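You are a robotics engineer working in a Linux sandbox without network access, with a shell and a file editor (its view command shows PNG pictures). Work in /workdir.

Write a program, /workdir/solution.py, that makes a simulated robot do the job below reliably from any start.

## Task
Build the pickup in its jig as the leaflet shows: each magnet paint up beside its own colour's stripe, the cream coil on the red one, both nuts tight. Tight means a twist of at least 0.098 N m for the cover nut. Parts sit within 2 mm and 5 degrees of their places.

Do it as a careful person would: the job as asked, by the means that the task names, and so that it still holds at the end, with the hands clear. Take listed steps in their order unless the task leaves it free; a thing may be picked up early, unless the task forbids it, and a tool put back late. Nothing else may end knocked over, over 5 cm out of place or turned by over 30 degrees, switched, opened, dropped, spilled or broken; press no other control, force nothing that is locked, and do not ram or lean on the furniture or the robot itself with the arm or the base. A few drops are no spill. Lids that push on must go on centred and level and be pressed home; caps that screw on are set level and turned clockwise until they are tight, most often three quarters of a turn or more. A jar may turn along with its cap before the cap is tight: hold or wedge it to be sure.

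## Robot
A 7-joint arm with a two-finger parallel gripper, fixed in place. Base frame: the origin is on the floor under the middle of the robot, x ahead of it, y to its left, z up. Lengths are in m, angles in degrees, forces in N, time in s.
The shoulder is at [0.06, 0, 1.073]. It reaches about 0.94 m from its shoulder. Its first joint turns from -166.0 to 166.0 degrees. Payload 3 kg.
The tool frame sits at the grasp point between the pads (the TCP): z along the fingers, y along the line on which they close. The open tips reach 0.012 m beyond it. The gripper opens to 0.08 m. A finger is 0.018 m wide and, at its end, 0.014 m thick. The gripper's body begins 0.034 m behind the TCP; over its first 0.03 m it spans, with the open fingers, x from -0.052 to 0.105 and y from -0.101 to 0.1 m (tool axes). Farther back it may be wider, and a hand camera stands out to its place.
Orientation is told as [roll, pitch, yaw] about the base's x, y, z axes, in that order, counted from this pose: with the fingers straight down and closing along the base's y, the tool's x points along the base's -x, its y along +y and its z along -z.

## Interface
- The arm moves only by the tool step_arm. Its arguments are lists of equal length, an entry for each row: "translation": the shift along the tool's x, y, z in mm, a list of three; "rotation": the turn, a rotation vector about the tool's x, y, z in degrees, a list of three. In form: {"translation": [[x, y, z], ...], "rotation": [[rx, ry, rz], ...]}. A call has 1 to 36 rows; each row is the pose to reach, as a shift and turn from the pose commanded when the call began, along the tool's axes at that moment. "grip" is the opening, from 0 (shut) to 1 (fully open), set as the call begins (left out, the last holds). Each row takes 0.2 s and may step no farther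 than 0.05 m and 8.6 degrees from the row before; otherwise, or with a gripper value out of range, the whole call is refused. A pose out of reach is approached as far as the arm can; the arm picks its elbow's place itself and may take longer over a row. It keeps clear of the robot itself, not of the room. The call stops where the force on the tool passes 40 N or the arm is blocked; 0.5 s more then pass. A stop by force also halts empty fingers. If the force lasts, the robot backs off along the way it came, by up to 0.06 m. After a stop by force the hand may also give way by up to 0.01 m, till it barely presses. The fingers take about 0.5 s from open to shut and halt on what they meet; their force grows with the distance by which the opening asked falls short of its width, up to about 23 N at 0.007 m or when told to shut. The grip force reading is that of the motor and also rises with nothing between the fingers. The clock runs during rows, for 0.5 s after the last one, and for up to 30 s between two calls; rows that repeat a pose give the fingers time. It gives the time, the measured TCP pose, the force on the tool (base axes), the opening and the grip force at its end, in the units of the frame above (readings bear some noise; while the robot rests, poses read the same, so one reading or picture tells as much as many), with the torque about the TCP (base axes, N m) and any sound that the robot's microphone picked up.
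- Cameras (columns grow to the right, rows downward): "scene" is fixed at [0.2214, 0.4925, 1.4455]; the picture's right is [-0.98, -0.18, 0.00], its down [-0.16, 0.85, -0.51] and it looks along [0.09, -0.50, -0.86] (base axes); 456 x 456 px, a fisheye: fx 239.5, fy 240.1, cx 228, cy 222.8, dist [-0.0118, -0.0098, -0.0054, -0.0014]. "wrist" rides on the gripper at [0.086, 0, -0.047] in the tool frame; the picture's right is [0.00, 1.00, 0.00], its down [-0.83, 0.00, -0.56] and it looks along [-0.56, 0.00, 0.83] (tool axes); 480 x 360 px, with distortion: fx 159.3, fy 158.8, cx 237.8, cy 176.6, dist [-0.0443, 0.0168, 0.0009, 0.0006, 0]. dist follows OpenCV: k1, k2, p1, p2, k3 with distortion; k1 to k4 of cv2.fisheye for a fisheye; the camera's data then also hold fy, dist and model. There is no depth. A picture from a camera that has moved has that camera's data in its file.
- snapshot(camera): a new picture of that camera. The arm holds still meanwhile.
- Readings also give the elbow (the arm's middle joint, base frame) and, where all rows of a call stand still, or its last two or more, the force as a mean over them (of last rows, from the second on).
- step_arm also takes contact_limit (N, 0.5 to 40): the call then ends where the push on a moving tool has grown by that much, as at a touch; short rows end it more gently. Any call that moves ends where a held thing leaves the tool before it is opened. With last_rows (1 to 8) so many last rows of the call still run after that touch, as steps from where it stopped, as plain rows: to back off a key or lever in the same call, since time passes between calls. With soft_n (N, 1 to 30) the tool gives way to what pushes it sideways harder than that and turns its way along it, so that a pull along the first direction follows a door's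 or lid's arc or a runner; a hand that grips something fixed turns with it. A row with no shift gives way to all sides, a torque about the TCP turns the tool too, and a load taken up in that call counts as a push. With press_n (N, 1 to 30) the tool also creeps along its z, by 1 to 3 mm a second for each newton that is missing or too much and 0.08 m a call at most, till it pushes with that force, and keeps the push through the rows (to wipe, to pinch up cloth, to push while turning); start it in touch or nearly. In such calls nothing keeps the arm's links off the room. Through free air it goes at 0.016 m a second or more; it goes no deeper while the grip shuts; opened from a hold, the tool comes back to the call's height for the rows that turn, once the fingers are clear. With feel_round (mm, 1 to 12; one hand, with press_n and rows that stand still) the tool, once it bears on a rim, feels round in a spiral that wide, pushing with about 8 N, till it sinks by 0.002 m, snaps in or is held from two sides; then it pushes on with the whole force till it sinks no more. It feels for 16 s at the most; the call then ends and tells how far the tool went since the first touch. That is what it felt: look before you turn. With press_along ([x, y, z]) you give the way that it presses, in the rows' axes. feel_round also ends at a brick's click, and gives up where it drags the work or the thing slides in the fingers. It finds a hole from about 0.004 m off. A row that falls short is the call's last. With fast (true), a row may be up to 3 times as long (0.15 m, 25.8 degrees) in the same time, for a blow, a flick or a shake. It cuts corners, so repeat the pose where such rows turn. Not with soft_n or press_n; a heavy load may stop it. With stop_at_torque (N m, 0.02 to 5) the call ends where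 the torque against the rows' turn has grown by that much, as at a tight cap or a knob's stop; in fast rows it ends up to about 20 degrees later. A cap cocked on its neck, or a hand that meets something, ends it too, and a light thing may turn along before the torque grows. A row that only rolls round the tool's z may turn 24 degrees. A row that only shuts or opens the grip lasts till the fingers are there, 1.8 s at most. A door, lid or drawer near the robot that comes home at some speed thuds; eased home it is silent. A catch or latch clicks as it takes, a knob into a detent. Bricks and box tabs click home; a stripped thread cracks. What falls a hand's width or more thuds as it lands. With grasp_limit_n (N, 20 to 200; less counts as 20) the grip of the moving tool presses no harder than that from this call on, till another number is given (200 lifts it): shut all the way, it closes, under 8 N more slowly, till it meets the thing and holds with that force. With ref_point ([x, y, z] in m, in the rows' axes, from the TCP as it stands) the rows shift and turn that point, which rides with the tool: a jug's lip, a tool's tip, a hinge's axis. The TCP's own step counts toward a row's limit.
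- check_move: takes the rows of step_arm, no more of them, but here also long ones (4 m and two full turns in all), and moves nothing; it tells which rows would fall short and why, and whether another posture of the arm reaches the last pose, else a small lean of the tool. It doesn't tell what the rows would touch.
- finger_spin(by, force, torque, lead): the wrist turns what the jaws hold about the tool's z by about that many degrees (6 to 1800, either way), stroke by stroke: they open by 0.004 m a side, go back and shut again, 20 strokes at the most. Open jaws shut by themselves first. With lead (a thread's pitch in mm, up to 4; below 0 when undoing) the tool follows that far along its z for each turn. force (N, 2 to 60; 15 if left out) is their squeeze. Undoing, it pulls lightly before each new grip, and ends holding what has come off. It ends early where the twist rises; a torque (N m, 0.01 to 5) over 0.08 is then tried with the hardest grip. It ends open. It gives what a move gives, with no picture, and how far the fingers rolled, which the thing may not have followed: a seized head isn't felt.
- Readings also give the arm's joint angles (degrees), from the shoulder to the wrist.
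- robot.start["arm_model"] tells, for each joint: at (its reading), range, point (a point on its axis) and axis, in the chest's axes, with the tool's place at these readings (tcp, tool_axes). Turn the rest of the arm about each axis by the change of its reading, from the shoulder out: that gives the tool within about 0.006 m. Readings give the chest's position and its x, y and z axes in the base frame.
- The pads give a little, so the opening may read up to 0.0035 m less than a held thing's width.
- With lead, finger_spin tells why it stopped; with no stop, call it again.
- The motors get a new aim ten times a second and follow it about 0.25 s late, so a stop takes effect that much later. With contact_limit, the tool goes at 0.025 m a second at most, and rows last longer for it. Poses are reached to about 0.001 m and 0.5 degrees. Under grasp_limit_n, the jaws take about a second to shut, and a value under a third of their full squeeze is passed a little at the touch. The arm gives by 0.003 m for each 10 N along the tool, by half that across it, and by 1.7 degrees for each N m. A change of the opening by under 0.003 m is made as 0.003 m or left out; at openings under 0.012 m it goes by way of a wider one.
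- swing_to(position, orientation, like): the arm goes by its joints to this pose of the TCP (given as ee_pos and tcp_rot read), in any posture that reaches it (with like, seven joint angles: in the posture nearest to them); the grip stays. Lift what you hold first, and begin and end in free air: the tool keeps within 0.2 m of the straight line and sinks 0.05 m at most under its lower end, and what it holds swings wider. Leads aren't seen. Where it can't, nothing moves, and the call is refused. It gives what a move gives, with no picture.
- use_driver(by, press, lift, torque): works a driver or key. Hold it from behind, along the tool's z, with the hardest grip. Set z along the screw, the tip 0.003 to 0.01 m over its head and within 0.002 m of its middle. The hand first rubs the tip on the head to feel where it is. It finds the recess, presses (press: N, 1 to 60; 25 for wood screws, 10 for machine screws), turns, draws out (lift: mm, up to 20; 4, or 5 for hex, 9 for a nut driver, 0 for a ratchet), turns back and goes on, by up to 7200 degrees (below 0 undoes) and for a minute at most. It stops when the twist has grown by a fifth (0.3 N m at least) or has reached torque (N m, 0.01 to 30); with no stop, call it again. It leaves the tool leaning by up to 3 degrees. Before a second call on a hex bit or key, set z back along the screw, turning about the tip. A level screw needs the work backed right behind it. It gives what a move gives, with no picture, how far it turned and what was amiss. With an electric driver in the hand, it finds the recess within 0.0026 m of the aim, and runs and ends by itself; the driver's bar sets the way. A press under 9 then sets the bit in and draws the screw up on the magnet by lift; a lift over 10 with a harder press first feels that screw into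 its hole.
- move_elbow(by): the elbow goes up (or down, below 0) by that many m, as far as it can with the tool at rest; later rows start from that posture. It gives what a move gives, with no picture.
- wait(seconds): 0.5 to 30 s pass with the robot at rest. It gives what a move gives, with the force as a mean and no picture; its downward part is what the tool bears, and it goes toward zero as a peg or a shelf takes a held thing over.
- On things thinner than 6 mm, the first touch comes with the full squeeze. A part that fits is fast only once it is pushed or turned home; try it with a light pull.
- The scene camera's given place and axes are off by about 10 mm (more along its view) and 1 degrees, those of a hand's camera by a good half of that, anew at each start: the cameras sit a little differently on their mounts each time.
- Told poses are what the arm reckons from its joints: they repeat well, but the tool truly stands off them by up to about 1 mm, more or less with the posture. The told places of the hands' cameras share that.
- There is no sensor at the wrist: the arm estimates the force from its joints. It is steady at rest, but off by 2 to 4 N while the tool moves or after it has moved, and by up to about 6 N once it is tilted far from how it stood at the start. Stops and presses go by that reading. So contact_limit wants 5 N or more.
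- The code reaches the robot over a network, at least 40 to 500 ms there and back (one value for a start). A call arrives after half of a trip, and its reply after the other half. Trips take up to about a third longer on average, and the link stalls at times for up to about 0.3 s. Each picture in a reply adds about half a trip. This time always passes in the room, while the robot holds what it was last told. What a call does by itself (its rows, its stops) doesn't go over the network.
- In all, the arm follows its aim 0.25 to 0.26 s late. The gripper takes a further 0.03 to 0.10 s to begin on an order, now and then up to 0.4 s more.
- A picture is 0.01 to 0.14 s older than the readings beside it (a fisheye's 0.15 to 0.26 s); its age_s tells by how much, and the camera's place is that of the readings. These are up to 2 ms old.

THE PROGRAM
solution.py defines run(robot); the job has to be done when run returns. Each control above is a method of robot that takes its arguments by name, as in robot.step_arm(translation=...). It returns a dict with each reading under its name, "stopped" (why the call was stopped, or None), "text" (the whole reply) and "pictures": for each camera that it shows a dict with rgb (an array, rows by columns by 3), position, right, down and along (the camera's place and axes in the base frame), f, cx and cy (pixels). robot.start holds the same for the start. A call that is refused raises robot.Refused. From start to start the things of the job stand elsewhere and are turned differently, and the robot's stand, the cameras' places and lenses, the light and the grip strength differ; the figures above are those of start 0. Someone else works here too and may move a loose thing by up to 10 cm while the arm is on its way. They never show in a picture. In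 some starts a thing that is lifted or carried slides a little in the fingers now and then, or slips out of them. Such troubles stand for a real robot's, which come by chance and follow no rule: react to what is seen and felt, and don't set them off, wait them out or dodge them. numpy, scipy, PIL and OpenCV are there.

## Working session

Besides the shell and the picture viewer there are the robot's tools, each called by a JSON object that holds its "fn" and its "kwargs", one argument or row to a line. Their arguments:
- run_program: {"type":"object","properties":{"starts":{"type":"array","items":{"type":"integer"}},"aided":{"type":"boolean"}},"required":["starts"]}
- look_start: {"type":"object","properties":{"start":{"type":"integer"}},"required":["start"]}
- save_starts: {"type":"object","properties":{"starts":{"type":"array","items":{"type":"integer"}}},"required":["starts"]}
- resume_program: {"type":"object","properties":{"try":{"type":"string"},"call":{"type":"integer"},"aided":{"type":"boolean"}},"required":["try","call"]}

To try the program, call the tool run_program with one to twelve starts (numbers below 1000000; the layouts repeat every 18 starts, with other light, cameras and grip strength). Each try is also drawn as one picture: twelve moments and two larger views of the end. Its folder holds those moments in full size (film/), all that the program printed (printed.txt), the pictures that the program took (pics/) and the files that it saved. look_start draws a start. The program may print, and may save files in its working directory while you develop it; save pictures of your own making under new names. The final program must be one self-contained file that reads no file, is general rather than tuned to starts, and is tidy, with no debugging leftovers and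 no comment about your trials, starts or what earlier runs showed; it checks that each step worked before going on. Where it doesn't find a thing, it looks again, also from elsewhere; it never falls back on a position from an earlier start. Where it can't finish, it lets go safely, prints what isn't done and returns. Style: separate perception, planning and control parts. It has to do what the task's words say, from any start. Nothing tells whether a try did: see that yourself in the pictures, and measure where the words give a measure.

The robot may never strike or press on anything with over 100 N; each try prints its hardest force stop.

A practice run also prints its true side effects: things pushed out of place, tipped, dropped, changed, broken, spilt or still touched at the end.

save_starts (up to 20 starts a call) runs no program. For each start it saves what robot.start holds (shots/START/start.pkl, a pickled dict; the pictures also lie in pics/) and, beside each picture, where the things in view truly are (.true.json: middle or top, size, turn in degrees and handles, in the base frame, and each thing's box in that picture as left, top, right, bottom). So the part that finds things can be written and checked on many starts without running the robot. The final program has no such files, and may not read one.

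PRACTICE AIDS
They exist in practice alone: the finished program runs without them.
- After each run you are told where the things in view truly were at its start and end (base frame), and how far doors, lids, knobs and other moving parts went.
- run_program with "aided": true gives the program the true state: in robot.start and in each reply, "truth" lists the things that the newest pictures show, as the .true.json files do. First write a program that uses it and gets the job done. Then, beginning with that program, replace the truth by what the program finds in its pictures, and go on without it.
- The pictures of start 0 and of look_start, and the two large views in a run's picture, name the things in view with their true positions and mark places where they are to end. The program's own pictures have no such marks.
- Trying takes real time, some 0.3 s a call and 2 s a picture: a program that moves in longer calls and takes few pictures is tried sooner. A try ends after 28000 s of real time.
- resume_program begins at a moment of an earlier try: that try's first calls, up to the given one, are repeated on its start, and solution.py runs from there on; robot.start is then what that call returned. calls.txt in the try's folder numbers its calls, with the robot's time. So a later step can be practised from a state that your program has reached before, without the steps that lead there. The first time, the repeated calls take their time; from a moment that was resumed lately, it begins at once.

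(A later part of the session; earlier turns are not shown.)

```bash
cd /workdir; cat dbg.py drop.py; wc -l runs/061_start13*/trace.txt; cat runs/061_start135/printed.txt | head -60
```

```text
# ---------------- development only
import pickle, time, traceback, functools
LOG=[]; EVENTS=[]; STACK=[]
NAME={BASEPLATE:'baseplate',RED_MAGNET:'red magnet',BLUE_MAGNET:'blue magnet',CREAM_COIL:'cream coil',BLACK_COIL:'black coil',COVER:'pickup cover',REST:'magnet rest',HOLDER:'pole holder',NUT:'cover nut',POLE:'pole piece',LYING_POLE:'pole piece'}
class Tap:
    def __init__(s,robot): s.r=robot; s.start=robot.start; s.Refused=robot.Refused; s.last=robot.start; s.n=0
    def __getattr__(s,name):
        f=getattr(s.r,name)
        def g(**kw):
            r=f(**kw)
            if name!='check_move': s.n+=1
            if name=='snapshot':
                p=dict(r['pictures'][kw['camera']]); j=JOB[0]
                ok,png=cv2.imencode('.png',p['rgb']); p['rgb']=(PICS.tell(),len(png)); PICS.write(png.tobytes())
                p.update(tag='/'.join(STACK),truth=r.get('truth'),gap=s.last['finger_gap'],call=s.n,time=s.last['time_s'],aim=(j.arm.pose.p,j.arm.pose.R),load=j.arm.load and (j.arm.load.kind.name,j.arm.load.pose.p,j.arm.load.pose.R),step=len(j.built),joints=s.last['joint angles']); LOG.append(p)
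                if j.arm.load and p['truth']: inhand(j,View(r['pictures']['wrist'],j.arm.mount),p['truth'])
            elif 'ee_pos' in r:
                if 'left the tool' in (r['stopped'] or ''): NOTES.append('SLIP %s step %d'%(JOB[0].arm.load and JOB[0].arm.load.kind.name,len(JOB[0].built))); say('SLIP at',(JOB[0].jig.local(r['ee_pos'])*1000).round(),'from',(JOB[0].jig.local(s.last['ee_pos'])*1000).round(),'dt %.1f'%(r['time_s']-s.last['time_s']),'rows',len(kw['translation']))
                s.last=r
                extra=[l[:200] for l in r['text'].split('\n') if not l.startswith(('time_s','ee_pos','tcp_rot','ft_force','wrist_t','finger_gap','grip_f','joint a','elbow','chest','truth','stopped in row','joints allow','mean','ft_')) and l.strip()]
                extra=[l for l in extra if not l.startswith('stops so far')]
                if r['stopped'] or extra: say('  !',name,(r['stopped'] or '')[:70],'F',r['ft_force'],'gap',r['finger_gap'],extra)
            return r
        return g
JOB=[None]
import builtins
TRACE=open('trace.txt','w'); PICS=open('pics.bin','wb')
def say(*a): builtins.print(f'[{TAP[0].n}|{len(LOG)-1}]'+' '*len(STACK),*a,file=TRACE,flush=True)
NOTES=[]
def print(*a):
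    if isinstance(a[-1],ValueError): traceback.print_exc(file=TRACE); NOTES.append('VALUEERROR')
    say(*a); NOTES.append(' '.join(map(str,a)))
TAP=[None]
def middle(pose,kind): return pose.at([0,0,kind.size[2]*MM/2])
def nearest(kind,p,truth):
    c=[t for t in truth or [] if t['name']==NAME[kind]]
    return min(c,key=lambda t:np.linalg.norm(np.array(t['centre'])-p)) if c else None
def inhand(j,view,truth):
    w=view.tool@j.arm.load.pose; t=nearest(j.arm.load.kind,middle(w,j.arm.load.kind),truth)
    if t: say('  held',j.arm.load.kind.name,(view.tool.R.T@(t['centre']-middle(w,j.arm.load.kind))*1000).round(1),'tilt',t['tilt'],'vs',round(w.tilt),'' if j.arm.load.kind.small else 'yaw %.0f'%wrap(t['yaw']-w.yaw))
def traced(cls,name):
    f=getattr(cls,name)
    @functools.wraps(f)
    def g(*a,**k):
        d=[x.kind.name+(str((JOB[0].jig.local(x.pose.p)*1000).round())+'b%.2f'%x.belief if isinstance(x,Thing) else str(x.at)) for x in a if isinstance(x,(Thing,Seat))]
        if name not in('lower','inspect','take','let_go','look','look_over_work','touch','wring','look_round','search','feels_seated','pick'): say(name,*d)
        STACK.append(name)
        try: r=f(*a,**k)
        finally: STACK.pop()
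        if name in('lower',): say(name,'off',((r.tool.p-a[1].p)*1000).round(2))
        if name in('touch','wring'): say(name,round(r*(1000 if name=='touch' else 1),1))
        if name=='take': say('  gap',round(a[0].arm.gap,1),'N',a[0].arm.reply['grip_force'],'grasp',(a[2].p*1000).round(1),'tilt',round(a[2].tilt))
        if name=='look_over_bench':
            j=a[0]; say([(t.kind.name[:5],*map(int,(j.jig.local(t.pose.p)*1000).round()),round(t.belief,2)) for t in j.survey.loose])
            EVENTS.append(('survey',len(LOG),j.survey.ground.astype(np.float32),j.survey.front,[(t.kind.name,t.pose.p,t.pose.R,t.belief) for t in j.survey.things]))
        if name=='measure_jig': j=a[0]; M=j.arm.mount; M=np.r_[M.error.p,Rotation.from_matrix(M.error.R).as_rotvec(),M.lift,M.told_at-CAMERA_AT]; say('jig',j.jig.p,j.jig.yaw,M); EVENTS.append(('jig',M,j.jig.p,j.jig.yaw))
        return r
    setattr(cls,name,g)
for n in 'measure_jig look_over_bench inspect visit take pick set_down move_aside make_room slide fetch insert recover let_go look_over_work look_round touch search retrieve drag topple tip lift_off turn_over straighten_arm feels_seated tick_off'.split(): traced(Job,n)
for n in 'feel_in lower screw wring'.split(): traced(Arm,n)
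_recognise=recognise
def recognise(thing,views):
    pose,shown=_recognise(thing,views)
    t=nearest(thing.kind,middle(pose,thing.kind),LOG[-1]['truth'])
    say('  seen',thing.kind.name,len(views),'shown %.2f'%shown,'moved',((pose.p-thing.pose.p)[:2]*1000).round(1),'%.1f'%wrap(pose.yaw-thing.pose.yaw),*(('| true',((t['centre']-middle(pose,thing.kind))*1000).round(1),'' if thing.kind.round else round(wrap(t['yaw']-pose.yaw),1),'tilt',t['tilt']) if t else ()))
    EVENTS.append(('seen',len(LOG),len(views),thing.kind.name,thing.pose.p,thing.pose.R,pose.p,pose.R,shown,'/'.join(STACK),t))
    return pose,shown
_ra=rounder_ahead
def rounder_ahead(c,v):
    f=_ra(c,v); t=nearest(c.kind,c.pose.p,LOG[-1]['truth']); say('  way round %.2f'%f,t and round(wrap(t['yaw']-c.pose.yaw))); return f
_seated=seated_pose
def seated_pose(thing,views):
    r=_seated(thing,views)
    if 'tick_off' not in STACK or not r: say('  seated',thing.kind.name,r and ((JOB[0].jig.local(r.p)*1000).round(1),round(wrap(r.yaw-JOB[0].jig.yaw),1)))
    return r
_find=Search.find
def find(s,seats=(),top=UP):
    f=_find(s,seats,top); j=JOB[0]; kind=s.kind
    EVENTS.append(('find',len(LOG),len(s.witnesses),kind.name,s.sheet.frame.p,[(t.kind.name,t.pose.p,t.pose.R,t.belief,t in j.built) for t in j.survey.things],[(p.p,p.R) for p in seats],RECORD[0],f and (f.middle.p,f.middle.R,f.upside_down)))
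    tr=[t for p in LOG[-10:] for t in p['truth'] or []]
    if f:
        t=nearest(kind,f.middle.p,tr)
        say('  FOUND',kind.name,(j.jig.local(f.middle.p)*1000).round(),f.lie,'z',f.middle.R[:,2].round(2),'bench',f.on_bench,'down',f.upside_down,*(('| true',((t['centre']-f.middle.p)*1000).round(1),'tilt',t['tilt'],'yaw',round(wrap(t['yaw']-f.yaw,180))) if t else ()))
    else: say('  NOT FOUND',kind.name,sorted({(*map(int,(j.jig.local(t['centre'])*1000).round()),t['tilt']) for t in tr if t['name']==NAME[kind]}))
    return f
Search.find=find
RECORD=[None]
_Record=Record
def Record(views,strays): RECORD[0]=len(LOG); return _Record(views,strays)
import os,re
START=int((re.findall(r'start(\d+)',os.getcwd()) or [0])[-1])
RNG=np.random.default_rng(START); DROPPED={}
DROP={}
_insert=Job.insert
def insert(j,seat):
    p=DROP.get(seat.kind,0) if 100<=START<1000 else 0
    if DROPPED.get(seat,0)<np.ceil(p) and RNG.random()<p-DROPPED.get(seat,0):
        DROPPED[seat]=DROPPED.get(seat,0)+1; arm=j.arm; load=arm.load
        tool=j.planner.tool_at(j.place_of(seat),seat.kind,load.pose.inverse())
        u=RNG.random()
        at=tool.p+RNG.normal(size=3)*(0.012,0.012,0) if u<0.35 else j.jig.at(RNG.uniform(-1,1,3)*(0.1,0.065,0)) if u<0.85 else (arm.pose.p+tool.p)/2
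        t=Pose(np.r_[at[:2],BENCH_Z+0.03],turn('z',RNG.normal()*15)@tool.R@turn('yx',RNG.normal(size=2)*(10,6)))
        t=j.planner.above(t,Hand(arm.gap+10,arm.gap,load=load),0).lifted(RNG.uniform(0.006,0.025))
        j.travel(t); NOTES.append('DROP '+seat.kind.name); say('DROP',seat.kind.name,(j.jig.local((t@load.pose).p)*1000).round())
        arm.set_gap(arm.gap+10)
        raise Astray('dropped',load.kind,arm.pose@load.pose)
    return _insert(j,seat)
Job.insert=insert
_follow=Arm.follow
def follow(a,poses,**o):
    start=a.pose; r=_follow(a,poses,**o)
    if not r and not a.reply['stopped']: say('  short',((a.pose.p-poses[-1].p)*1000).round(),round(a.pose.angle_to(poses[-1])),'turn',round(wrist_turn(start)),round(wrist_turn(poses[-1])),'rows',len(poses),a.reply['joint angles'],list(o))
    return r
Arm.follow=follow
def run(robot):
    np.set_printoptions(suppress=True, precision=4, linewidth=200)
    TAP[0]=Tap(robot); JOB[0]=Job(TAP[0])
    try: JOB[0].run()
    except Exception: traceback.print_exc(file=TRACE); NOTES.append('CRASH')
    finally:
        PICS.close(); pickle.dump((LOG,EVENTS),open('log.pkl','wb'))
        from collections import Counter
        builtins.print([f'{v}x {k[:70]}' for k,v in Counter(NOTES).items()])
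        builtins.print('END todo',len(JOB[0].todo),'calls',TAP[0].n,'pics',len(LOG),'t',TAP[0].last['time_s'],'MB',__import__('resource').getrusage(0).ru_maxrss//1000,'cpu',round(time.process_time()))
DROP.update({POLE:0.5,NUT:1,RED_MAGNET:0.5,BLUE_MAGNET:0.5,BLACK_COIL:0.5,CREAM_COIL:0.5,BASEPLATE:0.5,COVER:1})
  1233 runs/061_start135/trace.txt
   815 runs/061_start136/trace.txt
   774 runs/061_start137/trace.txt
   676 runs/061_start138/trace.txt
  3498 total
['1x DROP red magnet', '1x Setback: dropped', '1x SLIP None step 1', '1x Setback: stopped in row 12: the held thing left the tool; the commande', '1x Setback: the fingers shut to 0 mm on the red magnet', '14x Setback: no red magnet is to be seen', '3x SLIP red magnet step 1', '3x Setback: the red magnet has slipped from the fingers', '1x Not done: fitting a red magnet, fitting a blue magnet, fitting a black']
END todo 17 calls 5473 pics 2306 t 9571.3 MB 757 cpu 1740
```

```bash
cd /workdir; grep -n -E "DROP|Setback|FOUND|SLIP|turn_over|topple|lift_off|drag|retrieve" runs/061_start135/trace.txt | cut -c1-210 | head -120
```

```text
6:[69|34]    NOT FOUND pole piece [(-351, -3, -2, 0), (-280, -163, -2, 0), (-244, -9, -2, 0), (-201, -14, -2, 0), (-166, -189, -2, 0), (-86, -77, -2, 0), (-54, -19, 10, 0), (32, -47, 10, 0), (33, 84, -2, 0), (4
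63:[181|75] DROP red magnet [-91.  18.  49.]
64:[182|75] Setback: dropped
66:[185|75]  retrieve
67:[206|85]      FOUND red magnet [-105.   23.   -2.] upright z [ 0.15 -0.01 -0.99] bench False down True | true [-1.3  1.6  3.2] tilt 168 yaw 0
68:[206|85]   lift_off
74:[242|100]      FOUND red magnet [ -45. -165.   -9.] upright z [ 0.  0. -1.] bench True down True | true [-1.   1.2 -0. ] tilt 180 yaw 0
75:[242|100]   turn_over
77:[250|103]    SLIP at [ -37. -163.   57.] from [  -7. -163.    2.] dt 3.1 rows 27
79:[250|103] Setback: stopped in row 12: the held thing left the tool; the commanded pose is now the measured one
84:[300|124]    FOUND red magnet [ -48. -164.   -9.] upright z [ 0.  0. -1.] bench True down True | true [-1.3  1.7 -0. ] tilt 180 yaw 2
85:[300|124]  retrieve
86:[321|134]      FOUND red magnet [ -49. -164.   -9.] upright z [ 0.  0. -1.] bench True down True | true [-1.1  1.  -0. ] tilt 180 yaw -1
87:[321|134]   turn_over
88:[321|134]    lift_off
90:[327|136] Setback: the fingers shut to 0 mm on the red magnet
95:[377|157]    FOUND red magnet [198. -46.  -9.] upright z [ 0.  0. -1.] bench True down True | true [-203.2   30.1   -0. ] tilt 180 yaw 5
96:[377|157]  retrieve
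97:[398|167]      FOUND red magnet [199. -47.  -9.] upright z [ 0.  0. -1.] bench True down True | true [-203.3   31.    -0. ] tilt 180 yaw 5
98:[398|167]   turn_over
99:[398|167]    lift_off
105:[434|182]      FOUND red magnet [196. -45.  -9.] upright z [ 0.  0. -1.] bench True down True | true [-202.1   28.1   -0. ] tilt 180 yaw 5
106:[434|182]   turn_over
107:[434|182]    lift_off
113:[470|197]      FOUND red magnet [195. -45.  -9.] upright z [ 0.  0. -1.] bench True down True | true [-201.9   27.2   -0. ] tilt 180 yaw 6
114:[470|197]   turn_over
115:[470|197]    lift_off
121:[506|212]      FOUND red magnet [196. -46.  -9.] upright z [ 0.  0. -1.] bench True down True | true [-201.8   28.1   -0. ] tilt 180 yaw 4
122:[506|212]   turn_over
123:[506|212]    lift_off
129:[542|227]      FOUND red magnet [196. -45.  -9.] upright z [ 0.  0. -1.] bench True down True | true [-202.7   27.9   -0. ] tilt 180 yaw 5
130:[542|227]   turn_over
131:[542|227]    lift_off
137:[578|242]      FOUND red magnet [196. -44.  -9.] upright z [ 0.  0. -1.] bench True down True | true [-203.    27.4   -0. ] tilt 180 yaw 5
138:[578|242]   turn_over
139:[578|242]    lift_off
145:[593|247]    FOUND black coil [197. -47.  -5.] upright z [0. 0. 1.] bench True down False | true [ 0.4  3.4 -0. ] tilt 1 yaw 1
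146:[593|247]  retrieve
147:[614|257]      FOUND black coil [196. -45.  -5.] upright z [0. 0. 1.] bench True down False | true [-0.5  0.8 -0. ] tilt 0 yaw 0
153:[618|259] Setback: no red magnet is to be seen
158:[668|280]    FOUND red magnet [195. -44.  -9.] upright z [ 0.  0. -1.] bench True down True | true [-202.4   27.    -0. ] tilt 180 yaw 5
159:[668|280]  retrieve
160:[689|290]      FOUND red magnet [196. -45.  -9.] upright z [ 0.  0. -1.] bench True down True | true [-202.8   28.1   -0. ] tilt 180 yaw 4
161:[689|290]   turn_over
162:[689|290]    lift_off
169:[725|305]      FOUND red magnet [196. -46.  -9.] upright z [ 0.  0. -1.] bench True down True | true [-201.9   28.7   -0. ] tilt 180 yaw 4
170:[725|305]   turn_over
171:[725|305]    lift_off
177:[761|320]      FOUND red magnet [195. -46.  -9.] upright z [ 0.  0. -1.] bench True down True | true [-201.2   27.9   -0. ] tilt 180 yaw 6
178:[761|320]   turn_over
179:[761|320]    lift_off
186:[797|335]      FOUND red magnet [196. -45.  -9.] upright z [ 0.  0. -1.] bench True down True | true [-202.5   27.8   -0. ] tilt 180 yaw 5
187:[797|335]   turn_over
188:[797|335]    lift_off
194:[833|350]      FOUND red magnet [196. -45.  -9.] upright z [ 0.  0. -1.] bench True down True | true [-203.    27.9   -0. ] tilt 180 yaw 6
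195:[833|350]   turn_over
196:[833|350]    lift_off
202:[869|365]      FOUND red magnet [196. -45.  -9.] upright z [ 0.  0. -1.] bench True down True | true [-202.7   28.2   -0. ] tilt 180 yaw 4
203:[869|365]   turn_over
204:[869|365]    lift_off
210:[884|370]    FOUND black coil [195. -45.  -5.] upright z [0. 0. 1.] bench True down False | true [ 0.4 -0.3 -0. ] tilt 0 yaw 0
211:[884|370]  retrieve
212:[905|380]      FOUND black coil [197. -45.  -5.] upright z [0. 0. 1.] bench True down False | true [-1.   1.3 -0. ] tilt 0 yaw 0
218:[909|382] Setback: no red magnet is to be seen
223:[959|403]    FOUND red magnet [195. -44.  -9.] upright z [ 0.  0. -1.] bench True down True | true [-202.4   26.8   -0. ] tilt 180 yaw 5
224:[959|403]  retrieve
225:[980|413]      FOUND red magnet [196. -45.  -9.] upright z [ 0.  0. -1.] bench True down True | true [-202.5   28.1   -0. ] tilt 180 yaw 6
226:[980|413]   turn_over
227:[980|413]    lift_off
233:[1016|428]      FOUND red magnet [196. -45.  -9.] upright z [ 0.  0. -1.] bench True down True | true [-202.6   28.1   -0. ] tilt 180 yaw 5
234:[1016|428]   turn_over
235:[1016|428]    lift_off
238:[1025|431]      SLIP at [193. -44.  27.] from [195. -45.  13.] dt 8.0 rows 27
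240:[1025|431] Setback: the red magnet has slipped from the fingers
242:[1028|431]  retrieve
243:[1049|441]      FOUND red magnet [197. -44.  -9.] upright z [ 0.  0. -1.] bench True down True | true [-203.4   27.8   -0. ] tilt 180 yaw -9
244:[1049|441]   turn_over
245:[1049|441]    lift_off
251:[1085|456]      FOUND red magnet [195. -44.  -9.] upright z [ 0.  0. -1.] bench True down True | true [-202.3   27.1   -0. ] tilt 180 yaw 5
252:[1085|456]   turn_over
253:[1085|456]    lift_off
259:[1121|471]      FOUND red magnet [196. -40.  -9.] upright z [ 0.  0. -1.] bench True down True | true [-206.    24.4   -0. ] tilt 180 yaw 5
260:[1121|471]   turn_over
261:[1121|471]    lift_off
267:[1157|486]      FOUND red magnet [196. -45.  -9.] upright z [ 0.  0. -1.] bench True down True | true [-202.3   27.4   -0. ] tilt 180 yaw 5
268:[1157|486]   turn_over
269:[1157|486]    lift_off
275:[1193|501]      FOUND red magnet [196. -46.  -9.] upright z [ 0.  0. -1.] bench True down True | true [-201.7   28.1   -0. ] tilt 180 yaw 5
276:[1193|501]   turn_over
277:[1193|501]    lift_off
283:[1229|516]      FOUND red magnet [196. -45.  -9.] upright z [ 0.  0. -1.] bench True down True | true [-202.6   27.5   -0. ] tilt 180 yaw 5
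284:[1229|516]   turn_over
285:[1229|516]    lift_off
294:[1291|542]    FOUND red magnet [196. -44.  -9.] upright z [ 0.  0. -1.] bench True down True | true [-202.6   27.1   -0. ] tilt 180 yaw 5
295:[1291|542]  retrieve
296:[1312|552]      FOUND red magnet [196. -45.  -9.] upright z [ 0.  0. -1.] bench True down True | true [-202.2   28.    -0. ] tilt 180 yaw 5
297:[1312|552]   turn_over
298:[1312|552]    lift_off
305:[1348|567]      FOUND red magnet [196. -45.  -9.] upright z [ 0.  0. -1.] bench True down True | true [-202.6   27.5   -0. ] tilt 180 yaw 5
306:[1348|567]   turn_over
307:[1348|567]    lift_off
313:[1384|582]      FOUND red magnet [196. -45.  -9.] upright z [ 0.  0. -1.] bench True down True | true [-202.6   28.3   -0. ] tilt 180 yaw 6
314:[1384|582]   turn_over
315:[1384|582]    lift_off
322:[1420|597]      FOUND red magnet [197. -45.  -9.] upright z [ 0.  0. -1.] bench True down True | true [-202.9   28.3   -0. ] tilt 180 yaw 5
323:[1420|597]   turn_over
324:[1420|597]    lift_off
330:[1456|612]      FOUND red magnet [196. -45.  -9.] upright z [ 0.  0. -1.] bench True down True | true [-202.3   28.1   -0. ] tilt 180 yaw 5
331:[1456|612]   turn_over
332:[1456|612]    lift_off
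339:[1492|627]      FOUND red magnet [196. -44.  -9.] upright z [ 0.  0. -1.] bench True down True | true [-202.8   27.2   -0. ] tilt 180 yaw 5
340:[1492|627]   turn_over
341:[1492|627]    lift_off
347:[1507|632]    FOUND black coil [196. -45.  -5.] upright z [0. 0. 1.] bench True down False | true [-0.2  0.4 -0. ] tilt 0 yaw 0
348:[1507|632]  retrieve
349:[1528|642]      FOUND black coil [197. -44.  -5.] upright z [0. 0. 1.] bench True down False | true [-1.5  1.  -0. ] tilt 0 yaw 0
355:[1532|644] Setback: no red magnet is to be seen
360:[1582|665]    FOUND red magnet [197. -44.  -9.] upright z [ 0.  0. -1.] bench True down True | true [-203.4   27.9   -0. ] tilt 180 yaw 5
361:[1582|665]  retrieve
362:[1603|675]      FOUND red magnet [197. -45.  -9.] upright z [ 0.  0. -1.] bench True down True | true [-203.5   28.6   -0. ] tilt 180 yaw 5
```

```bash
cd /workdir; cat src/p7_plan.py
```

```text
# ======================================================================================
# Planning: the leaflet's steps, and how the parts are held (mm)
# ======================================================================================

@dataclass(frozen=True, eq=False)
class Seat:
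    """One part's place in the pickup, and the way in."""
    kind: Kind
    at: tuple        # in the jig's frame
    tip: float       # the fingertips over the part's underside
    hover: float     # the part over its place for the last look
    release: float   # the part over its place as the fingers open; a neighbour may keep them from going lower
    opening: float   # of the fingers as they let go


BUILD = [
    Seat(BASEPLATE, (0, 0, 0), 7, 9, -0.5, 64),
    Seat(RED_MAGNET, (0, -ROW_Y, 2), 1.5, 18, -0.5, 28),
    Seat(BLUE_MAGNET, (0, ROW_Y, 2), 2.5, 18, 4.3, 28),
    Seat(BLACK_COIL, (0, ROW_Y, 8), 7, 12, -0.5, 28),
    Seat(CREAM_COIL, (0, -ROW_Y, 8), 10.5, 18, 4.3, 28),
    *[Seat(POLE, (x, y, 8), 13, 23, 8, 15) for x in HOLE_XS for y in (ROW_Y, -ROW_Y)],
    Seat(COVER, (0, 0, 8.5), 7, 22, -1, 68),
    *[Seat(NUT, (x, 0, 25), 4, 16, 0, 26) for x in STUD_XS],
]

NUT_TORQUE = 0.098    # N m, for a tight nut
NUT_PITCH = 0.7
NUT_TURNS = 6.6       # from the thread's start to the cover


@dataclass(frozen=True)
class Handling:
    width: float     # between the pads
    opening: float   # of the fingers on the way down
    tips: tuple      # heights of the fingertips over the underside, best first
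    fitting: list    # places of the fingers (x, y, yaw) from which the part can go into its seat
    spare: list      # further ones, good for moving it

    @property
    def widths(self):
        """The least and the most that the opening reads on a good grip."""
        return self.width - 3.5, self.width + 2


def along(*offsets):
    return [(x, 0, yaw) for x in offsets for yaw in (0, 180)]


def around(*offsets):
    return [(*(offset * heading(yaw))[:2], yaw) for offset in offsets for yaw in range(0, 360, 15)]


HANDLING = {
    BASEPLATE: Handling(52.6, 66, (7, 10.5), along(-26, 26), along(-38, 38)),
    **dict.fromkeys(MAGNETS, Handling(22, 31, (1.5,), along(0), along(-13, 13))),
    **dict.fromkeys(COILS, Handling(22.4, 33, (7, 10.5), along(0), along(-18, 18))),
    COVER: Handling(57.6, 70, (7, 13.4), along(0), along(-20, 20)),
    POLE: Handling(9.5, 21, (13,), around(0), around(-4, 4)),
    LYING_POLE: Handling(9.5, 19, (1.8,), [], along(0, -5, 5)),
    NUT: Handling(15, 26, (4,), around(0), around(-4, 4)),
    REST: Handling(8, 20, (8,), [], list(product((-29, 29), (-46, -30, 0, 30, 46), (90, 270)))),
}

# A lying pole is taken with the tool leaning one way and stood up with it leaning the other.
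SCOOP_LEAN, STAND_LEAN = 40, -50
SCOOP_AT = np.array([7.8, 0.0, 16.4]) * MM


# ======================================================================================
# Planning: reach and room
# ======================================================================================

def wrist_turn(tool):
    """The tool's heading from the line out of the shoulder, unwrapped as the wrist's range has it."""
    return wrap(tool.yaw - bearing(tool.p - SHOULDER) - 45) + 45


def reach_left(tool):
    """How much farther the arm could stretch with the tool at this pose."""
    wrist, axis = tool.p - SHOULDER, tool.R[:, 2]
    return 0.719 - np.hypot(wrist @ axis - 0.207, np.linalg.norm(np.cross(wrist, axis)) - 0.088)


def strain(tool):
    """The cost of a pose to the arm; infinite where it can't be taken."""
    if reach_left(tool) < 4 * MM or not -108 < wrist_turn(tool) < 198:
        return np.inf
    return 0.3 * ((wrist_turn(tool) - 45) / 150) ** 2 + np.exp(-reach_left(tool) / (8 * MM))


def reachable(tool, spare=3 * MM):
    """The pose, drawn in towards the shoulder as far as the arm needs."""
    while reach_left(tool) < spare:
        tool = tool.shifted(MM * (SHOULDER - tool.p) / np.linalg.norm(SHOULDER - tool.p))
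    return tool


def line(start, end, step=0.03):
    """Poses from just after `start` to `end`, each within a row's limits of the one before."""
    count = int(np.ceil(max(np.linalg.norm(end.p - start.p) / step, start.angle_to(end) / 8.2, 1e-6)))
    return [start.towards(end, k / count) for k in range(1, count + 1)]


def riders(rest, things):
    """The magnets that lie on the rest."""
    return [thing for thing in things if thing.kind in MAGNETS and flat_distance(thing.pose.p, rest.pose.p) < 0.06]


def centred(pose, kind):
    """A part's pose in the tool's frame, once the pads have squared it between them."""
    middle, axes = pose.at(kind.half[2] * UP), pose.R
    if not kind.round:
        axes = Rotation.align_vectors([[0, np.sign(axes[1, 1]), 0]], [axes[:, 1]])[0].as_matrix() @ axes
    return Pose(middle * (1, 0, 1) - axes @ (kind.half[2] * UP), axes)


class Hand:
    """The room that the hand takes: its body, the fingers' sweep from `width` to `opening` (mm), and its load."""

    def __init__(self, opening, width=None, load=None):
        inner, outer = (opening if width is None else width) / 2, opening / 2
        boxes = [((-35, -105, -250), (35, 105, -31)), ((-55, -53, -280), (108, 53, -31))]
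        for side, (half, thickness, end) in product((-1, 1), ((9, 14, TIP / MM), (10, 19, 2), (12, 28, -8))):
            low, high = sorted((side * inner, side * (outer + thickness)))
            boxes.append(((-half, low, -250), (half, high, end)))
        self.low, self.high = np.array(boxes, float).transpose(1, 0, 2) * MM
        self.corners = np.array([corner for box in zip(self.low, self.high) for corner in product(*zip(*box))])
        self.tips = self.corners[self.corners[:, 2] > TIP - MM]
        self.load = load

    def gaps(self, tool, points):
        """The distance from each box to the nearest of the points."""
        local = tool.local(points)[:, None]
        gaps = np.linalg.norm(local - np.clip(local, self.low, self.high), axis=2).min(0, initial=1.0)
        if self.load:
            local = (tool @ self.load.pose).local(points)
            far = np.array([self.load.kind.size[0] / 2, self.load.kind.size[1] / 2, 250]) * MM
            beyond = local - np.clip(local, far * (-1, -1, 0), far)
            gaps = np.append(gaps, np.linalg.norm(beyond, axis=1).min(initial=1.0))
        return gaps


class Planner:
    """Chooses grasps, viewpoints, free spots and routes on a surveyed bench."""

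    WALL_X = -0.54    # the bench's left end stands against a wall

    def __init__(self, survey, snags):
        self.survey, self.snags = survey, snags
        self.bench = survey.sheet.frame

    def obstacles(self, but=(), near=None):
        points = np.vstack([self.survey.clutter] + [thing.pose.at(thing.kind.tops)
                                                    for thing in self.survey.things if thing not in but])
        return points if near is None else points[np.linalg.norm((points - near)[:, :2], axis=1) < 0.3]

    def crowding(self, tool, hand, points, least=1 * MM):
        """The cost of the hand's nearness to the points; infinite within `least` of them, the bench or the wall."""
        corners = tool.at(hand.corners)
        if ((corners[self.survey.depth(corners) > 0, 2] < BENCH_Z + least).any()
                or self.bench.local(corners)[:, 0].min() < self.WALL_X + least):
            return np.inf
        if hand.load:
            corners = np.vstack([corners, (tool @ hand.load.pose).at(hand.load.kind.tops[::7] * (1, 1, 0))])
        near = ((points > corners.min(0) - 0.015) & (points < corners.max(0) + 0.015)).all(1)
        gaps = hand.gaps(tool, points[near])
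        return np.exp(-gaps / (3 * MM)).sum() if gaps.min() >= least else np.inf

    def toil(self, tool):
        """The cost of a pose to the arm, and of its likeness to those that went wrong."""
        alike = sum(flat_distance(tool.p, snag.p) < 0.02 and tool.angle_to(snag) < 20 for snag in self.snags)
        return strain(tool) + (2 * alike if alike < 2 else np.inf)

    def cheapest(self, options, hand, points, least=1 * MM):
        """The best tool pose of options [(cost, pose)], or None."""
        best, best_cost = None, np.inf
        options = [(cost + self.toil(tool), tool) for cost, tool in options]
        for cost, tool in sorted(options, key=lambda option: option[0]):
            if cost < best_cost and (cost := cost + self.crowding(tool, hand, points, least)) < best_cost:
                best, best_cost = tool, cost
        return best

    def best_grasp(self, thing, options, but=()):
        """The best of the options, as the tool's pose in the thing's frame; None if there is no room or reach."""
        handling = HANDLING[thing.kind]
        tool = self.cheapest([(cost, thing.pose @ grasp) for cost, grasp in options],
                             Hand(handling.opening, handling.width), self.obstacles([thing, *but], thing.pose.p))
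        return tool and thing.pose.inverse() @ tool

    @staticmethod
    def grasp_at(handle, tip, pitch=0.0, roll=0.0):
        x, y, yaw = handle
        axes = turn("z", yaw) @ FINGERS_DOWN @ turn("yx", (pitch, roll))
        return Pose(np.array([x, y, tip]) * MM - TIP * axes[:, 2], axes)

    def fitting_grasp(self, thing, seat, place):
        """A level grasp from which the thing can go straight to its place."""
        grasps = [self.grasp_at(handle, seat.tip) for handle in HANDLING[thing.kind].fitting]
        return self.best_grasp(thing, [(strain(self.tool_at(place, seat.kind, grasp)), grasp) for grasp in grasps])

    def any_grasp(self, thing, but=(), bound_for=None):
        """A grasp that is good for moving the thing, if possible all the way to a pose; the tool leans if it must."""
        handling = HANDLING[thing.kind]
        rolls = (0, -6, 6, -12, 12) if thing.kind in MAGNETS else (0,)
        handles, options = handling.fitting + handling.spare, []
        for handle, tip, pitch, roll in product(handles, handling.tips, range(-30, 43, 6), rolls):
            cost = 0.3 * (handle in handling.spare) + (tip != handling.tips[0]) + abs(pitch) / 15 + abs(roll) / 6
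            tip = max(tip, 1.8 + 9 * abs(np.sin(np.radians(pitch))) * (thing.kind not in MAGNETS))
            grasp = self.grasp_at(handle, tip, pitch, roll)
            if thing.kind.round:    # the pads have to reach well down its middle line, or it slips out from under them
                cost += 8 * MM / max(TIP - grasp.local(2 * thing.kind.half[2] * UP)[2], 0.1 * MM)
            if bound_for:
                cost += min(strain(bound_for @ grasp), 5)
            options.append((cost, grasp))
        return self.best_grasp(thing, options, but)

    def scoop(self, pole):
        """The leaning grasp from which a lying pole can be stood up."""
        grasp = Pose.tool(SCOOP_AT, 0, SCOOP_LEAN)
        return self.best_grasp(pole, [(0, Pose.level([0, 0, 0], yaw) @ grasp) for yaw in (0, 180)])

    def blocker(self, thing):
        """A loose part that can be grasped, and without which the thing could be."""
        near = [other for other in self.survey.loose if other is not thing and other.kind is not REST
                and flat_distance(other.pose.p, thing.pose.p) < 0.15]
        near.sort(key=lambda other: flat_distance(other.pose.p, thing.pose.p))
        return near[0] if near and self.any_grasp(thing, but=near) and self.any_grasp(near[0]) else None

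    def tool_at(self, place, kind, grasp):
        """The tool's pose that puts a part, so grasped, in its place."""
        if kind.round:
            turns = [self.bench.yaw + 180 - (place @ grasp).yaw]
        else:
            turns = [0] if kind in COILS else [0, 180]
        return min((place @ Pose.level([0, 0, 0], yaw) @ grasp for yaw in turns), key=strain)

    def viewpoint(self, thing, yaw):
        """A tool pose from which the camera looks down on the thing from close by."""
        top, options = thing.pose.at_height(thing.top).p, []
        for spin, ahead, height, lean in product(range(-180, 180, 30), np.arange(-0.1, 0.12, 0.03),
                                                 (0.045, 0.07, 0.1, 0.14), (0, 35)):
            tool = Pose.tool(top + ahead * heading(yaw + spin) + height * UP, yaw + spin, lean)
            _, down, away = (tool @ Pose(CAMERA_AT, CAMERA_AXES)).local(top)
            if -0.8 < down / away < 0.6:
                options.append((abs(spin) / 120 + 20 * abs(0.05 - ahead) + 15 * height + lean / 35, tool))
        return self.cheapest(options, Hand(FULL_GAP / MM), self.obstacles(near=top), least=10 * MM)

    def overlook(self, place, yaw, lowest):
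        """A tool pose with the camera over a place and looking nearly straight down."""
        options = []
        for spin, height in product(range(-180, 180, 30), lowest + np.array([0, 0.02, 0.05, 0.1])):
            tool = Pose.tool(np.zeros(3), yaw + spin, 25)
            options.append((abs(spin) / 120 + 40 * height, tool.shifted(place + height * UP - tool.at(CAMERA_AT))))
        return self.cheapest(options, Hand(FULL_GAP / MM), self.obstacles(near=place), least=10 * MM)

    def probe(self, thing):
        """The tool's pose with the shut fingertips on the middle of a thing."""
        tool = Pose.tool(thing.pose.p, self.bench.yaw + 180)
        points = np.vstack([self.obstacles(near=tool.p), thing.pose.at(thing.kind.tops)])
        under = points[(np.abs(tool.local(points))[:, :2] < (9 * MM, 14 * MM)).all(1)]
        return tool.at_height(under[:, 2].max() + TIP)

    def above(self, tool, hand, least):
        """The tool lifted by `least`, or by as much more as the hand needs to be clear."""
        points = self.obstacles(near=tool.p)
        poses = [tool.lifted(by) for by in np.arange(least, 0.3, 0.004)]
        return next((pose for pose in poses if self.crowding(pose, hand, points, 5 * MM) < np.inf), poses[-1])

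    def free_spots(self, kind, near):
        """Poses on the bare bench with room round a part, the handiest first."""
        tree = KDTree(self.obstacles()[:, :2])
        rim = kind.tops[::max(1, len(kind.tops) // 60)]
        spots = []
        for x, y, yaw in product(np.arange(-0.36, 0.34, 0.015), np.arange(-0.21, 0.12, 0.015), range(0, 360, 90)):
            spot = self.bench @ Pose.level([x, y, 0], yaw)
            if self.survey.depth(spot.p) > 0.04 and flat_distance(spot.p, SHOULDER) < 0.74:
                room = tree.query(spot.at(rim)[:, :2], distance_upper_bound=0.05)[0].min()
                if room > 0.015:
                    spots.append((flat_distance(spot.p, near) - 15 * min(room, 0.045), spot))
        return [spot for _, spot in sorted(spots, key=lambda entry: entry[0])]

    def put_down(self, load, near, suits=lambda thing: True):
        """The tool's pose that sets the load down where it has room, and if possible where it `suits` what follows."""
        handling, points, grasp = HANDLING[load.kind], self.obstacles(), load.pose.inverse()
        hand, fallback = Hand(handling.opening, handling.width), None
        for spot in self.free_spots(load.kind, near):
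            tool = spot @ grasp
            tool = tool.lifted(max(0.0, BENCH_Z + 1.2 * MM - tool.at(hand.tips)[:, 2].min()))
            if strain(tool) < 0.4 and self.crowding(tool.lifted(0.012), hand, points, 6 * MM) < np.inf:
                if suits(Thing(load.kind, spot)):
                    return tool
                fallback = fallback or tool
        return fallback

    def stand_up(self, load, near):
        """The tool's pose that stands a scooped pole by the front edge, with the camera hanging over that edge."""
        front, options = self.survey.sheet.y[self.survey.front], []
        for x in np.arange(-0.4, 0.36, 0.02):
            tool = Pose.tool(np.zeros(3), self.bench.yaw + 90, STAND_LEAN)
            foot = (tool @ load.pose).at(np.array([(-10, 0, 4.75), (10, 0, 4.75)]) * MM)
            tool = tool.shifted(self.bench.at([x, front + 0.048, 0]) - foot[foot[:, 2].argmin()])
            options.append((flat_distance(tool.p, near) + 10 * max(0.0, 0.5 - flat_distance(tool.p, SHOULDER)), tool))
        return self.cheapest(options, Hand(40, 0), self.obstacles(), least=1 * MM)

    def slide(self, rest):
        """Where the rest can be slid to bring its magnets nearer."""
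        tree = KDTree(self.obstacles([rest, *riders(rest, self.survey.loose)])[:, :2])
        for distance, veer in product((0.065, 0.05, 0.035), (0, -20, 20, -40, 40)):
            shift = distance * heading(bearing(SHOULDER - rest.pose.p) + veer)
            swept = np.vstack([rest.pose.at(REST.tops) + share * shift for share in (0.5, 1)])
            if tree.query(swept[:, :2])[0].min() > 5 * MM:
                return rest.pose.shifted(shift)
        return None

    def rough_grasp(self, fallen, tipping=False):
        """A grasp on a fallen part: the tool's pose, and the part's width and the fingers' opening (mm).

        For tipping a nut, the tool leans so that it can swing the nut's top upwards.
        """
        kind, points, options = fallen.kind, self.obstacles(near=fallen.middle.p), []
        step = {"upright": 30, "sideways": 90}.get(fallen.lie, 180) if kind.round else 180
        spins = (180,) if tipping and step == 90 else range(0, 360, step)
        leans = (-30, -24, -18) if tipping else (0, -18, 18, 36)
        offsets = (0, -5, 5) if kind.small else (-28, 28, -38, 38) if kind is BASEPLATE else (0, -14, 14, -28, 28)
        for spin, along in product(spins, offsets):
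            frame = Pose.level(fallen.middle.p, fallen.yaw + spin) @ Pose.level([along * MM, 0, 0])
            x, y, z = frame.local(fallen.skin).T / MM
            y, z = y[np.abs(x) < 9], z[np.abs(x) < 9]
            width, flank = np.ptp(y), min(z[y < y.min() + 0.5].max(), z[y > y.max() - 0.5].max())
            for depth, play, lean in product((7, 4.5, 2.8), (12, 7, 4), leans):
                tool = Pose.tool(frame.at(np.array([0, y.min() + width / 2, flank - depth]) * MM), frame.yaw, lean)
                lowest = BENCH_Z + (1.5 + 9 * abs(tool.R[2, 0])) * MM
                tool = tool.at_height(max(tool.p[2], lowest)).shifted(-TIP * tool.R[:, 2])
                cost = (abs(along) * MM / kind.half[0] + 3 / depth + 10 / play + abs(lean - leans[0]) / 15
                        + 2 * (step == 90 and spin % 180 > 0))
                if (toil := self.toil(tool)) < 1.5:
                    options.append((cost + toil, tool, width, width + play))
        for _, tool, width, opening in sorted(options, key=lambda option: option[0]):
            if opening * MM < FULL_GAP and self.crowding(tool, Hand(opening, width), points) < np.inf:
                return tool, width, opening
        return None

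    @staticmethod
    def rough_load(fallen, tool, tipping):
        """What stands for a roughly held part when it is set down: its flattest way, unless it is to tip over."""
        body = tool.local(fallen.skin)
        tips = np.array([(x, 0, TIP + MM) for x in (-9 * MM, 9 * MM)])
        leans = [SCOOP_LEAN] if tipping else range(-15, SCOOP_LEAN, 5)
        held = min((Pose.tool(np.zeros(3), 0, lean) for lean in leans),
                   key=lambda pose: np.ptp(pose.at(body)[:, 2]) + 0.02 * MM * pose.tilt)
        foot = np.r_[held.at(body.mean(0))[:2], held.at(np.vstack([body, tips]))[:, 2].min()]
        return Thing(fallen.kind, held.shifted(-foot).inverse())

    def way_out(self, fallen):
        """The shift that best draws a fallen part clear of its neighbours and to where it can be grasped."""
        skin, points = fallen.skin, self.obstacles()
        barriers = KDTree(points[(points[:, 2] <= BENCH_Z) | (points[:, 2] > skin[:, 2].min() + 2 * MM), :2])
        inward = heading(bearing(self.bench.at([0, -0.1, 0]) - fallen.middle.p))

        def merit(way):
            swept = np.vstack([skin + by * way for by in (0.01, 0.02, 0.03)])
            room = np.minimum(barriers.query(swept[:, :2])[0] / 0.015, 1).mean()
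            freed = self.rough_grasp(Fallen(fallen.kind, fallen.middle.shifted(0.03 * way))) is not None
            return room + 0.2 * freed + 0.15 * way @ inward + 0.1 * abs(way @ heading(fallen.yaw))

        return 0.03 * max((heading(fallen.yaw + spin) for spin in range(0, 360, 30)), key=merit)

    def drag(self, fallen, shift):
        """The tool's pose with the shut fingertips on a fallen part, from which they can draw it along."""
        skin, options = fallen.skin, []
        for yaw, lean, ahead, aside in product(range(0, 360, 30), (0, -12, 12, -24, 24), (0, -5, 5), (0, -9, 9)):
            tips = Pose.level(fallen.middle.p, yaw) @ Pose.level([ahead * MM, aside * MM, 0])
            x, y, z = tips.local(skin).T
            height = (z + x * np.tan(np.radians(lean)))[(np.abs(x) < 9 * MM) & (np.abs(y) < 14 * MM)].max()
            tool = Pose.tool(tips.p + height * UP, yaw, lean)
            options.append(((abs(ahead) + abs(aside) + abs(lean)) / 10 + strain(tool.shifted(shift)),
                            tool.shifted(-TIP * tool.R[:, 2])))
        points = np.vstack([self.obstacles(near=fallen.middle.p), self.survey.clutter - shift])
        return self.cheapest(options, Hand(0), points, 0.5 * MM)

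    def can_fall(self, kind, foot):
        """Whether there is bare bench for a part to fall flat at this pose."""
        flat = foot.at(kind.tops)
        return self.survey.depth(flat).min() > 0.012 and KDTree(flat[:, :2]).query(
            self.obstacles(near=foot.p)[:, :2])[0].min(initial=1) > 5 * MM

    def can_pass(self, poses, hand):
        points = self.obstacles(near=poses[0].p)
        return all(self.toil(pose) < 1.5 and self.crowding(pose, hand, points) < np.inf for pose in poses)

    def topple(self, fallen):
        """The shut fingertips' pose on the rim of a part that stands on its edge, and the shift that tips it over.

        The part has to fall onto its underside, if that matters. None without room.
        """
        _, height, thickness = 2 * fallen.kind.half
        foot, yaw = fallen.middle.at_height(BENCH_Z).p, bearing(-fallen.middle.R[:, 2])
        for way, spin in product((yaw,) if fallen.kind in SIDED else (yaw, yaw + 180), (0, 180)):
            tool = Pose.tool(foot + (thickness / 2 + 5.5 * MM) * heading(way) + (height + TIP) * UP, way + spin)
            shift = (thickness + 4 * MM) * heading(way)
            flat = Pose.level(foot + (thickness + height) / 2 * heading(way), way + 90)
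            end = tool.shifted(shift).lifted(thickness - height)
            if self.can_fall(fallen.kind, flat) and self.can_pass([tool, end], Hand(0)):
                return tool, shift
        return None

    def somersault(self, fallen):
        """The tool's way that takes a part by one end and stands it past upright on the other; None without room."""
        kind, handling, length = fallen.kind, HANDLING[fallen.kind], fallen.kind.size[0] * MM
        grasp = self.grasp_at(((length / 2 + kind.half[0]) / MM - 10, 0, 180), handling.tips[0] + 1.2, -8)
        for yaw in (fallen.yaw, fallen.yaw + 180):
            foot = Pose.level(fallen.middle.p - length / 2 * heading(yaw), yaw).at_height(BENCH_Z)
            poses = [foot @ Pose(angle / 50 * MM * UP, turn("y", -angle)) @ grasp for angle in np.linspace(0, 100, 26)]
            # The wrist bends only so far back, so the part has to fall across the arm's line.
            sideways = -0.6 < heading(yaw) @ heading(bearing(foot.p - SHOULDER)) < 0.3
            flat = foot @ Pose.level([-0.6 * length, 0, 0])
            if sideways and self.can_fall(kind, flat) and self.can_pass(poses, Hand(handling.opening, handling.width)):
                return poses
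        return None

    def off_wall(self, tool, hand):
        """The pose, shifted along the bench as far as the hand needs to be well clear of the wall."""
        beyond = self.WALL_X + 11 * MM - self.bench.local(tool.at(hand.corners))[:, 0].min()
        return tool.shifted(max(beyond, 0) * self.bench.R[:, 0])

    def route(self, start, end, hand):
        """The lowest way between two poses that keeps clear of everything; None if there is none."""
        spin = wrist_turn(end) - wrist_turn(start) + wrap(bearing(end.p - SHOULDER) - bearing(start.p - SHOULDER))
        unspun = Pose(end.p, turn("z", -spin) @ end.R)
        count = int(np.ceil(max(np.linalg.norm(end.p - start.p) / 0.015, (abs(spin) + start.angle_to(unspun)) / 4, 1)))
        shares, points = np.linspace(0, 1, count + 1), self.obstacles()
        axes = [turn("z", spin * share) @ start.towards(unspun, share).R for share in shares]
        for height in np.arange(min(start.p[2], end.p[2]), BENCH_Z + 0.4, 0.008):
            first, last = (pose.at_height(max(height, pose.p[2])) for pose in (start, end))
            way = [self.off_wall(reachable(Pose(first.towards(last, share).p, R)), hand)
                   for share, R in zip(shares, axes)]
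            if all(self.crowding(pose, hand, points, 10 * MM) < np.inf for pose in way):
                return line(start, first) + way[:-1:2] + [last] + line(last, end)
        return None
```

```bash
cd /workdir; sed -n 1,8p runs/061_start135/trace.txt | cut -c1-900; sed -n 60,104p runs/061_start135/trace.txt | cut -c1-900; sed -n 143,160p runs/061_start135/trace.txt | cut -c1-900
```

```text
[0|-1] recover
[0|-1]  measure_jig
[27|13]  jig [0.3883 0.5773 0.752 ] -44.90008561156691 [ 0.0022  0.0047  0.0037 -0.003   0.0154 -0.0165  0.0004 -0.0004 -0.0003 -0.0004]
[27|13]  look_over_bench
[69|34]  [('cover', 133, 80, -12, 2.07), ('basep', 57, -198, -12, 1.78), ('cream', 190, -153, -12, 1.97), ('black', 198, -47, -12, 1.86), ('red m', -193, 54, 2, 1.81), ('blue ', -194, 108, 2, 1.89), ('magne', -193, 81, -12, 1.0), ('nut', 269, 157, -12, 1.98), ('nut', 264, 218, -12, 1.95), ('pole ', 35, 83, -12, 2.48), ('pole ', -165, -189, -12, 2.47), ('pole ', -243, -10, -12, 2.42), ('pole ', -84, -78, -12, 2.39), ('pole ', -198, -15, -12, 2.37), ('pole ', -279, -163, -12, 2.36), ('pole ', -348, -4, -12, 2.27), ('pole ', 34, -47, 0, 1.64), ('pole ', -52, -19, 0, 1.64), ('pole ', 48, -13, 0, 1.39)]
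[69|34]    NOT FOUND pole piece [(-351, -3, -2, 0), (-280, -163, -2, 0), (-244, -9, -2, 0), (-201, -14, -2, 0), (-166, -189, -2, 0), (-86, -77, -2, 0), (-54, -19, 10, 0), (32, -47, 10, 0), (33, 84, -2, 0), (47, -13, 10, 0)]
[69|34] move_aside pole piece[ 34. -47.   0.]b1.64
[69|34]  visit pole piece[ 34. -47.   0.]b1.64
[174|73]       seen red magnet 2 shown 0.93 moved [-0. -0.] -0.0 | true [-0.9  1.6  0. ] -0.2 tilt 0
[177|74]    lower off [ 0.31 -0.13  0.02]
[179|75]     gap 21.6 N 23.0 grasp [ 0.   0.  13.8] tilt 0
[181|75] DROP red magnet [-91.  18.  49.]
[182|75] Setback: dropped
[182|75] recover
[185|75]  retrieve
[206|85]      FOUND red magnet [-105.   23.   -2.] upright z [ 0.15 -0.01 -0.99] bench False down True | true [-1.3  1.6  3.2] tilt 168 yaw 0
[206|85]   lift_off
[211|87]    lower off [ 0.48 -0.28  0.34]
[214|88]    set_down
[216|89]       held red magnet [-2.2 -0.2 -5.3] tilt 177 vs 0 yaw -180
[218|90]        held red magnet [-2.4 -0.2 -5.1] tilt 177 vs 0 yaw -180
[218|90]     lower off [ 0.01 -0.44  0.08]
[242|100]      FOUND red magnet [ -45. -165.   -9.] upright z [ 0.  0. -1.] bench True down True | true [-1.   1.2 -0. ] tilt 180 yaw 0
[242|100]   turn_over
[247|102]    lower off [-0.    0.01 -0.15]
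[250|103]    SLIP at [ -37. -163.   57.] from [  -7. -163.    2.] dt 3.1 rows 27
[250|103]      ! step_arm stopped in row 12: the held thing left the tool; the commanded pose is F [0.1, 1.4, -0.4] gap 0.0 []
[250|103] Setback: stopped in row 12: the held thing left the tool; the commanded pose is now the measured one
[250|103] recover
[253|103]  look_over_bench
[253|103]   straighten_arm
[300|124]  [('cover', 133, 80, -12, 2.08), ('cream', 190, -153, -12, 1.98), ('black', 198, -47, -12, 1.87), ('blue ', -196, 108, 2, 1.89), ('magne', -194, 82, -12, 1.57), ('nut', 269, 157, -12, 1.98), ('nut', 264, 218, -12, 1.95), ('pole ', -30, -105, -12, 3.0), ('pole ', 105, -105, -12, 3.0), ('pole ', 30, -105, -12, 3.0), ('pole ', 35, 83, -12, 2.48), ('pole ', -165, -189, -12, 2.47), ('pole ', -243, -10, -12, 2.42), ('pole ', -198, -15, -12, 2.41), ('pole ', -84, -78, -12, 2.39), ('pole ', -279, -163, -12, 2.36), ('pole ', -348, -4, -12, 2.27)]
[300|124]    FOUND red magnet [ -48. -164.   -9.] upright z [ 0.  0. -1.] bench True down True | true [-1.3  1.7 -0. ] tilt 180 yaw 2
[300|124]  retrieve
[321|134]      FOUND red magnet [ -49. -164.   -9.] upright z [ 0.  0. -1.] bench True down True | true [-1.1  1.  -0. ] tilt 180 yaw -1
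[321|134]   turn_over
[321|134]    lift_off
[326|136]     lower off [ 0.66 -0.53 -0.05]
[327|136] Setback: the fingers shut to 0 mm on the red magnet
[327|136] recover
[330|136]  look_over_bench
[330|136]   straighten_arm
[377|157]  [('cover', 133, 80, -12, 2.08), ('cream', 190, -153, -12, 1.98), ('black', 34, -162, -12, 1.21), ('blue ', -195, 108, 2, 1.9), ('magne', -195, 82, -12, 1.61), ('nut', 270, 157, -12, 1.98), ('nut', 264, 218, -12, 1.95), ('pole ', -30, -105, -12, 3.0), ('pole ', 105, -105, -12, 3.0), ('pole ', 30, -106, -12, 3.0), ('pole ', 35, 83, -12, 2.48), ('pole ', -165, -189, -12, 2.47), ('pole ', -243, -10, -12, 2.42), ('pole ', -200, -15, -12, 2.41), ('pole ', -84, -78, -12, 2.39), ('pole ', -279, -163, -12, 2.36), ('pole ', -348, -4, -12, 2.27), ('pole ', 159, -47, -12, 1.18), ('pole ', 236, -48, -12, 1.11)]
[377|157]    FOUND red magnet [198. -46.  -9.] upright z [ 0.  0. -1.] bench True down True | true [-203.2   30.1   -0. ] tilt 180 yaw 5
[377|157]  retrieve
[398|167]      FOUND red magnet [199. -47.  -9.] upright z [ 0.  0. -1.] bench True down True | true [-203.3   31.    -0. ] tilt 180 yaw 5
[398|167]   turn_over
[398|167]    lift_off
[403|169]     lower off [-0.44  0.29 -0.46]
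[406|170]     set_down
[408|171]        held red magnet [ 161.  -124.3   11.9] tilt 180 vs 0 yaw 5
[410|172]         held red magnet [ 161.5 -123.2    0.4] tilt 180 vs 0 yaw 5
[410|172]      lower off [-0.43 -0.22  0.65]
[590|247]         held red magnet [ 162.3 -122.7    0.1] tilt 180 vs 0 yaw 5
[590|247]      lower off [0.04 0.24 0.36]
[593|247]    FOUND black coil [197. -47.  -5.] upright z [0. 0. 1.] bench True down False | true [ 0.4  3.4 -0. ] tilt 1 yaw 1
[593|247]  retrieve
[614|257]      FOUND black coil [196. -45.  -5.] upright z [0. 0. 1.] bench True down False | true [-0.5  0.8 -0. ] tilt 0 yaw 0
[614|257]   visit black coil[196. -45. -12.]b3.00
[616|258]       seen black coil 1 shown 0.98 moved [-0.1 -0.2] 0.1 | true [-0.4  1.1  0. ] -179.8 tilt 0
[618|259]       seen black coil 2 shown 0.99 moved [0.  0.1] 0.0 | true [-0.4  1.   0. ] -179.8 tilt 0
[618|259]      way round -1.83 -180
[618|259] fetch red magnet(0, -12.8, 2)
[618|259] Setback: no red magnet is to be seen
[618|259] recover
[621|259]  look_over_bench
[621|259]   straighten_arm
[668|280]  [('cover', 133, 80, -12, 2.08), ('cream', 190, -153, -12, 1.98), ('black', 34, -162, -12, 1.21), ('blue ', -194, 108, 2, 1.9), ('magne', -194, 82, -12, 1.63), ('nut', 269, 157, -12, 1.99), ('nut', 264, 218, -12, 1.95), ('pole ', -30, -105, -12, 3.0), ('pole ', 105, -105, -12, 3.0), ('pole ', 30, -105, -12, 3.0), ('pole ', 35, 83, -12, 2.48), ('pole ', -165, -189, -12, 2.47), ('pole ', -279, -163, -12, 2.43), ('pole ', -243, -10, -12, 2.42), ('pole ', -200, -15, -12, 2.41), ('pole ', -84, -78, -12, 2.41), ('pole ', -348, -4, -12, 2.27), ('pole ', 157, -45, -12, 1.15)]
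[668|280]    FOUND red magnet [195. -44.  -9.] upright z [ 0.  0. -1.] bench True down True | true [-202.4   27.    -0. ] tilt 180 yaw 5
[668|280]  retrieve
[689|290]      FOUND red magnet [196. -45.  -9.] upright z [ 0.  0. -1.] bench True down True | true [-202.8   28.1   -0. ] tilt 180 yaw 4
```

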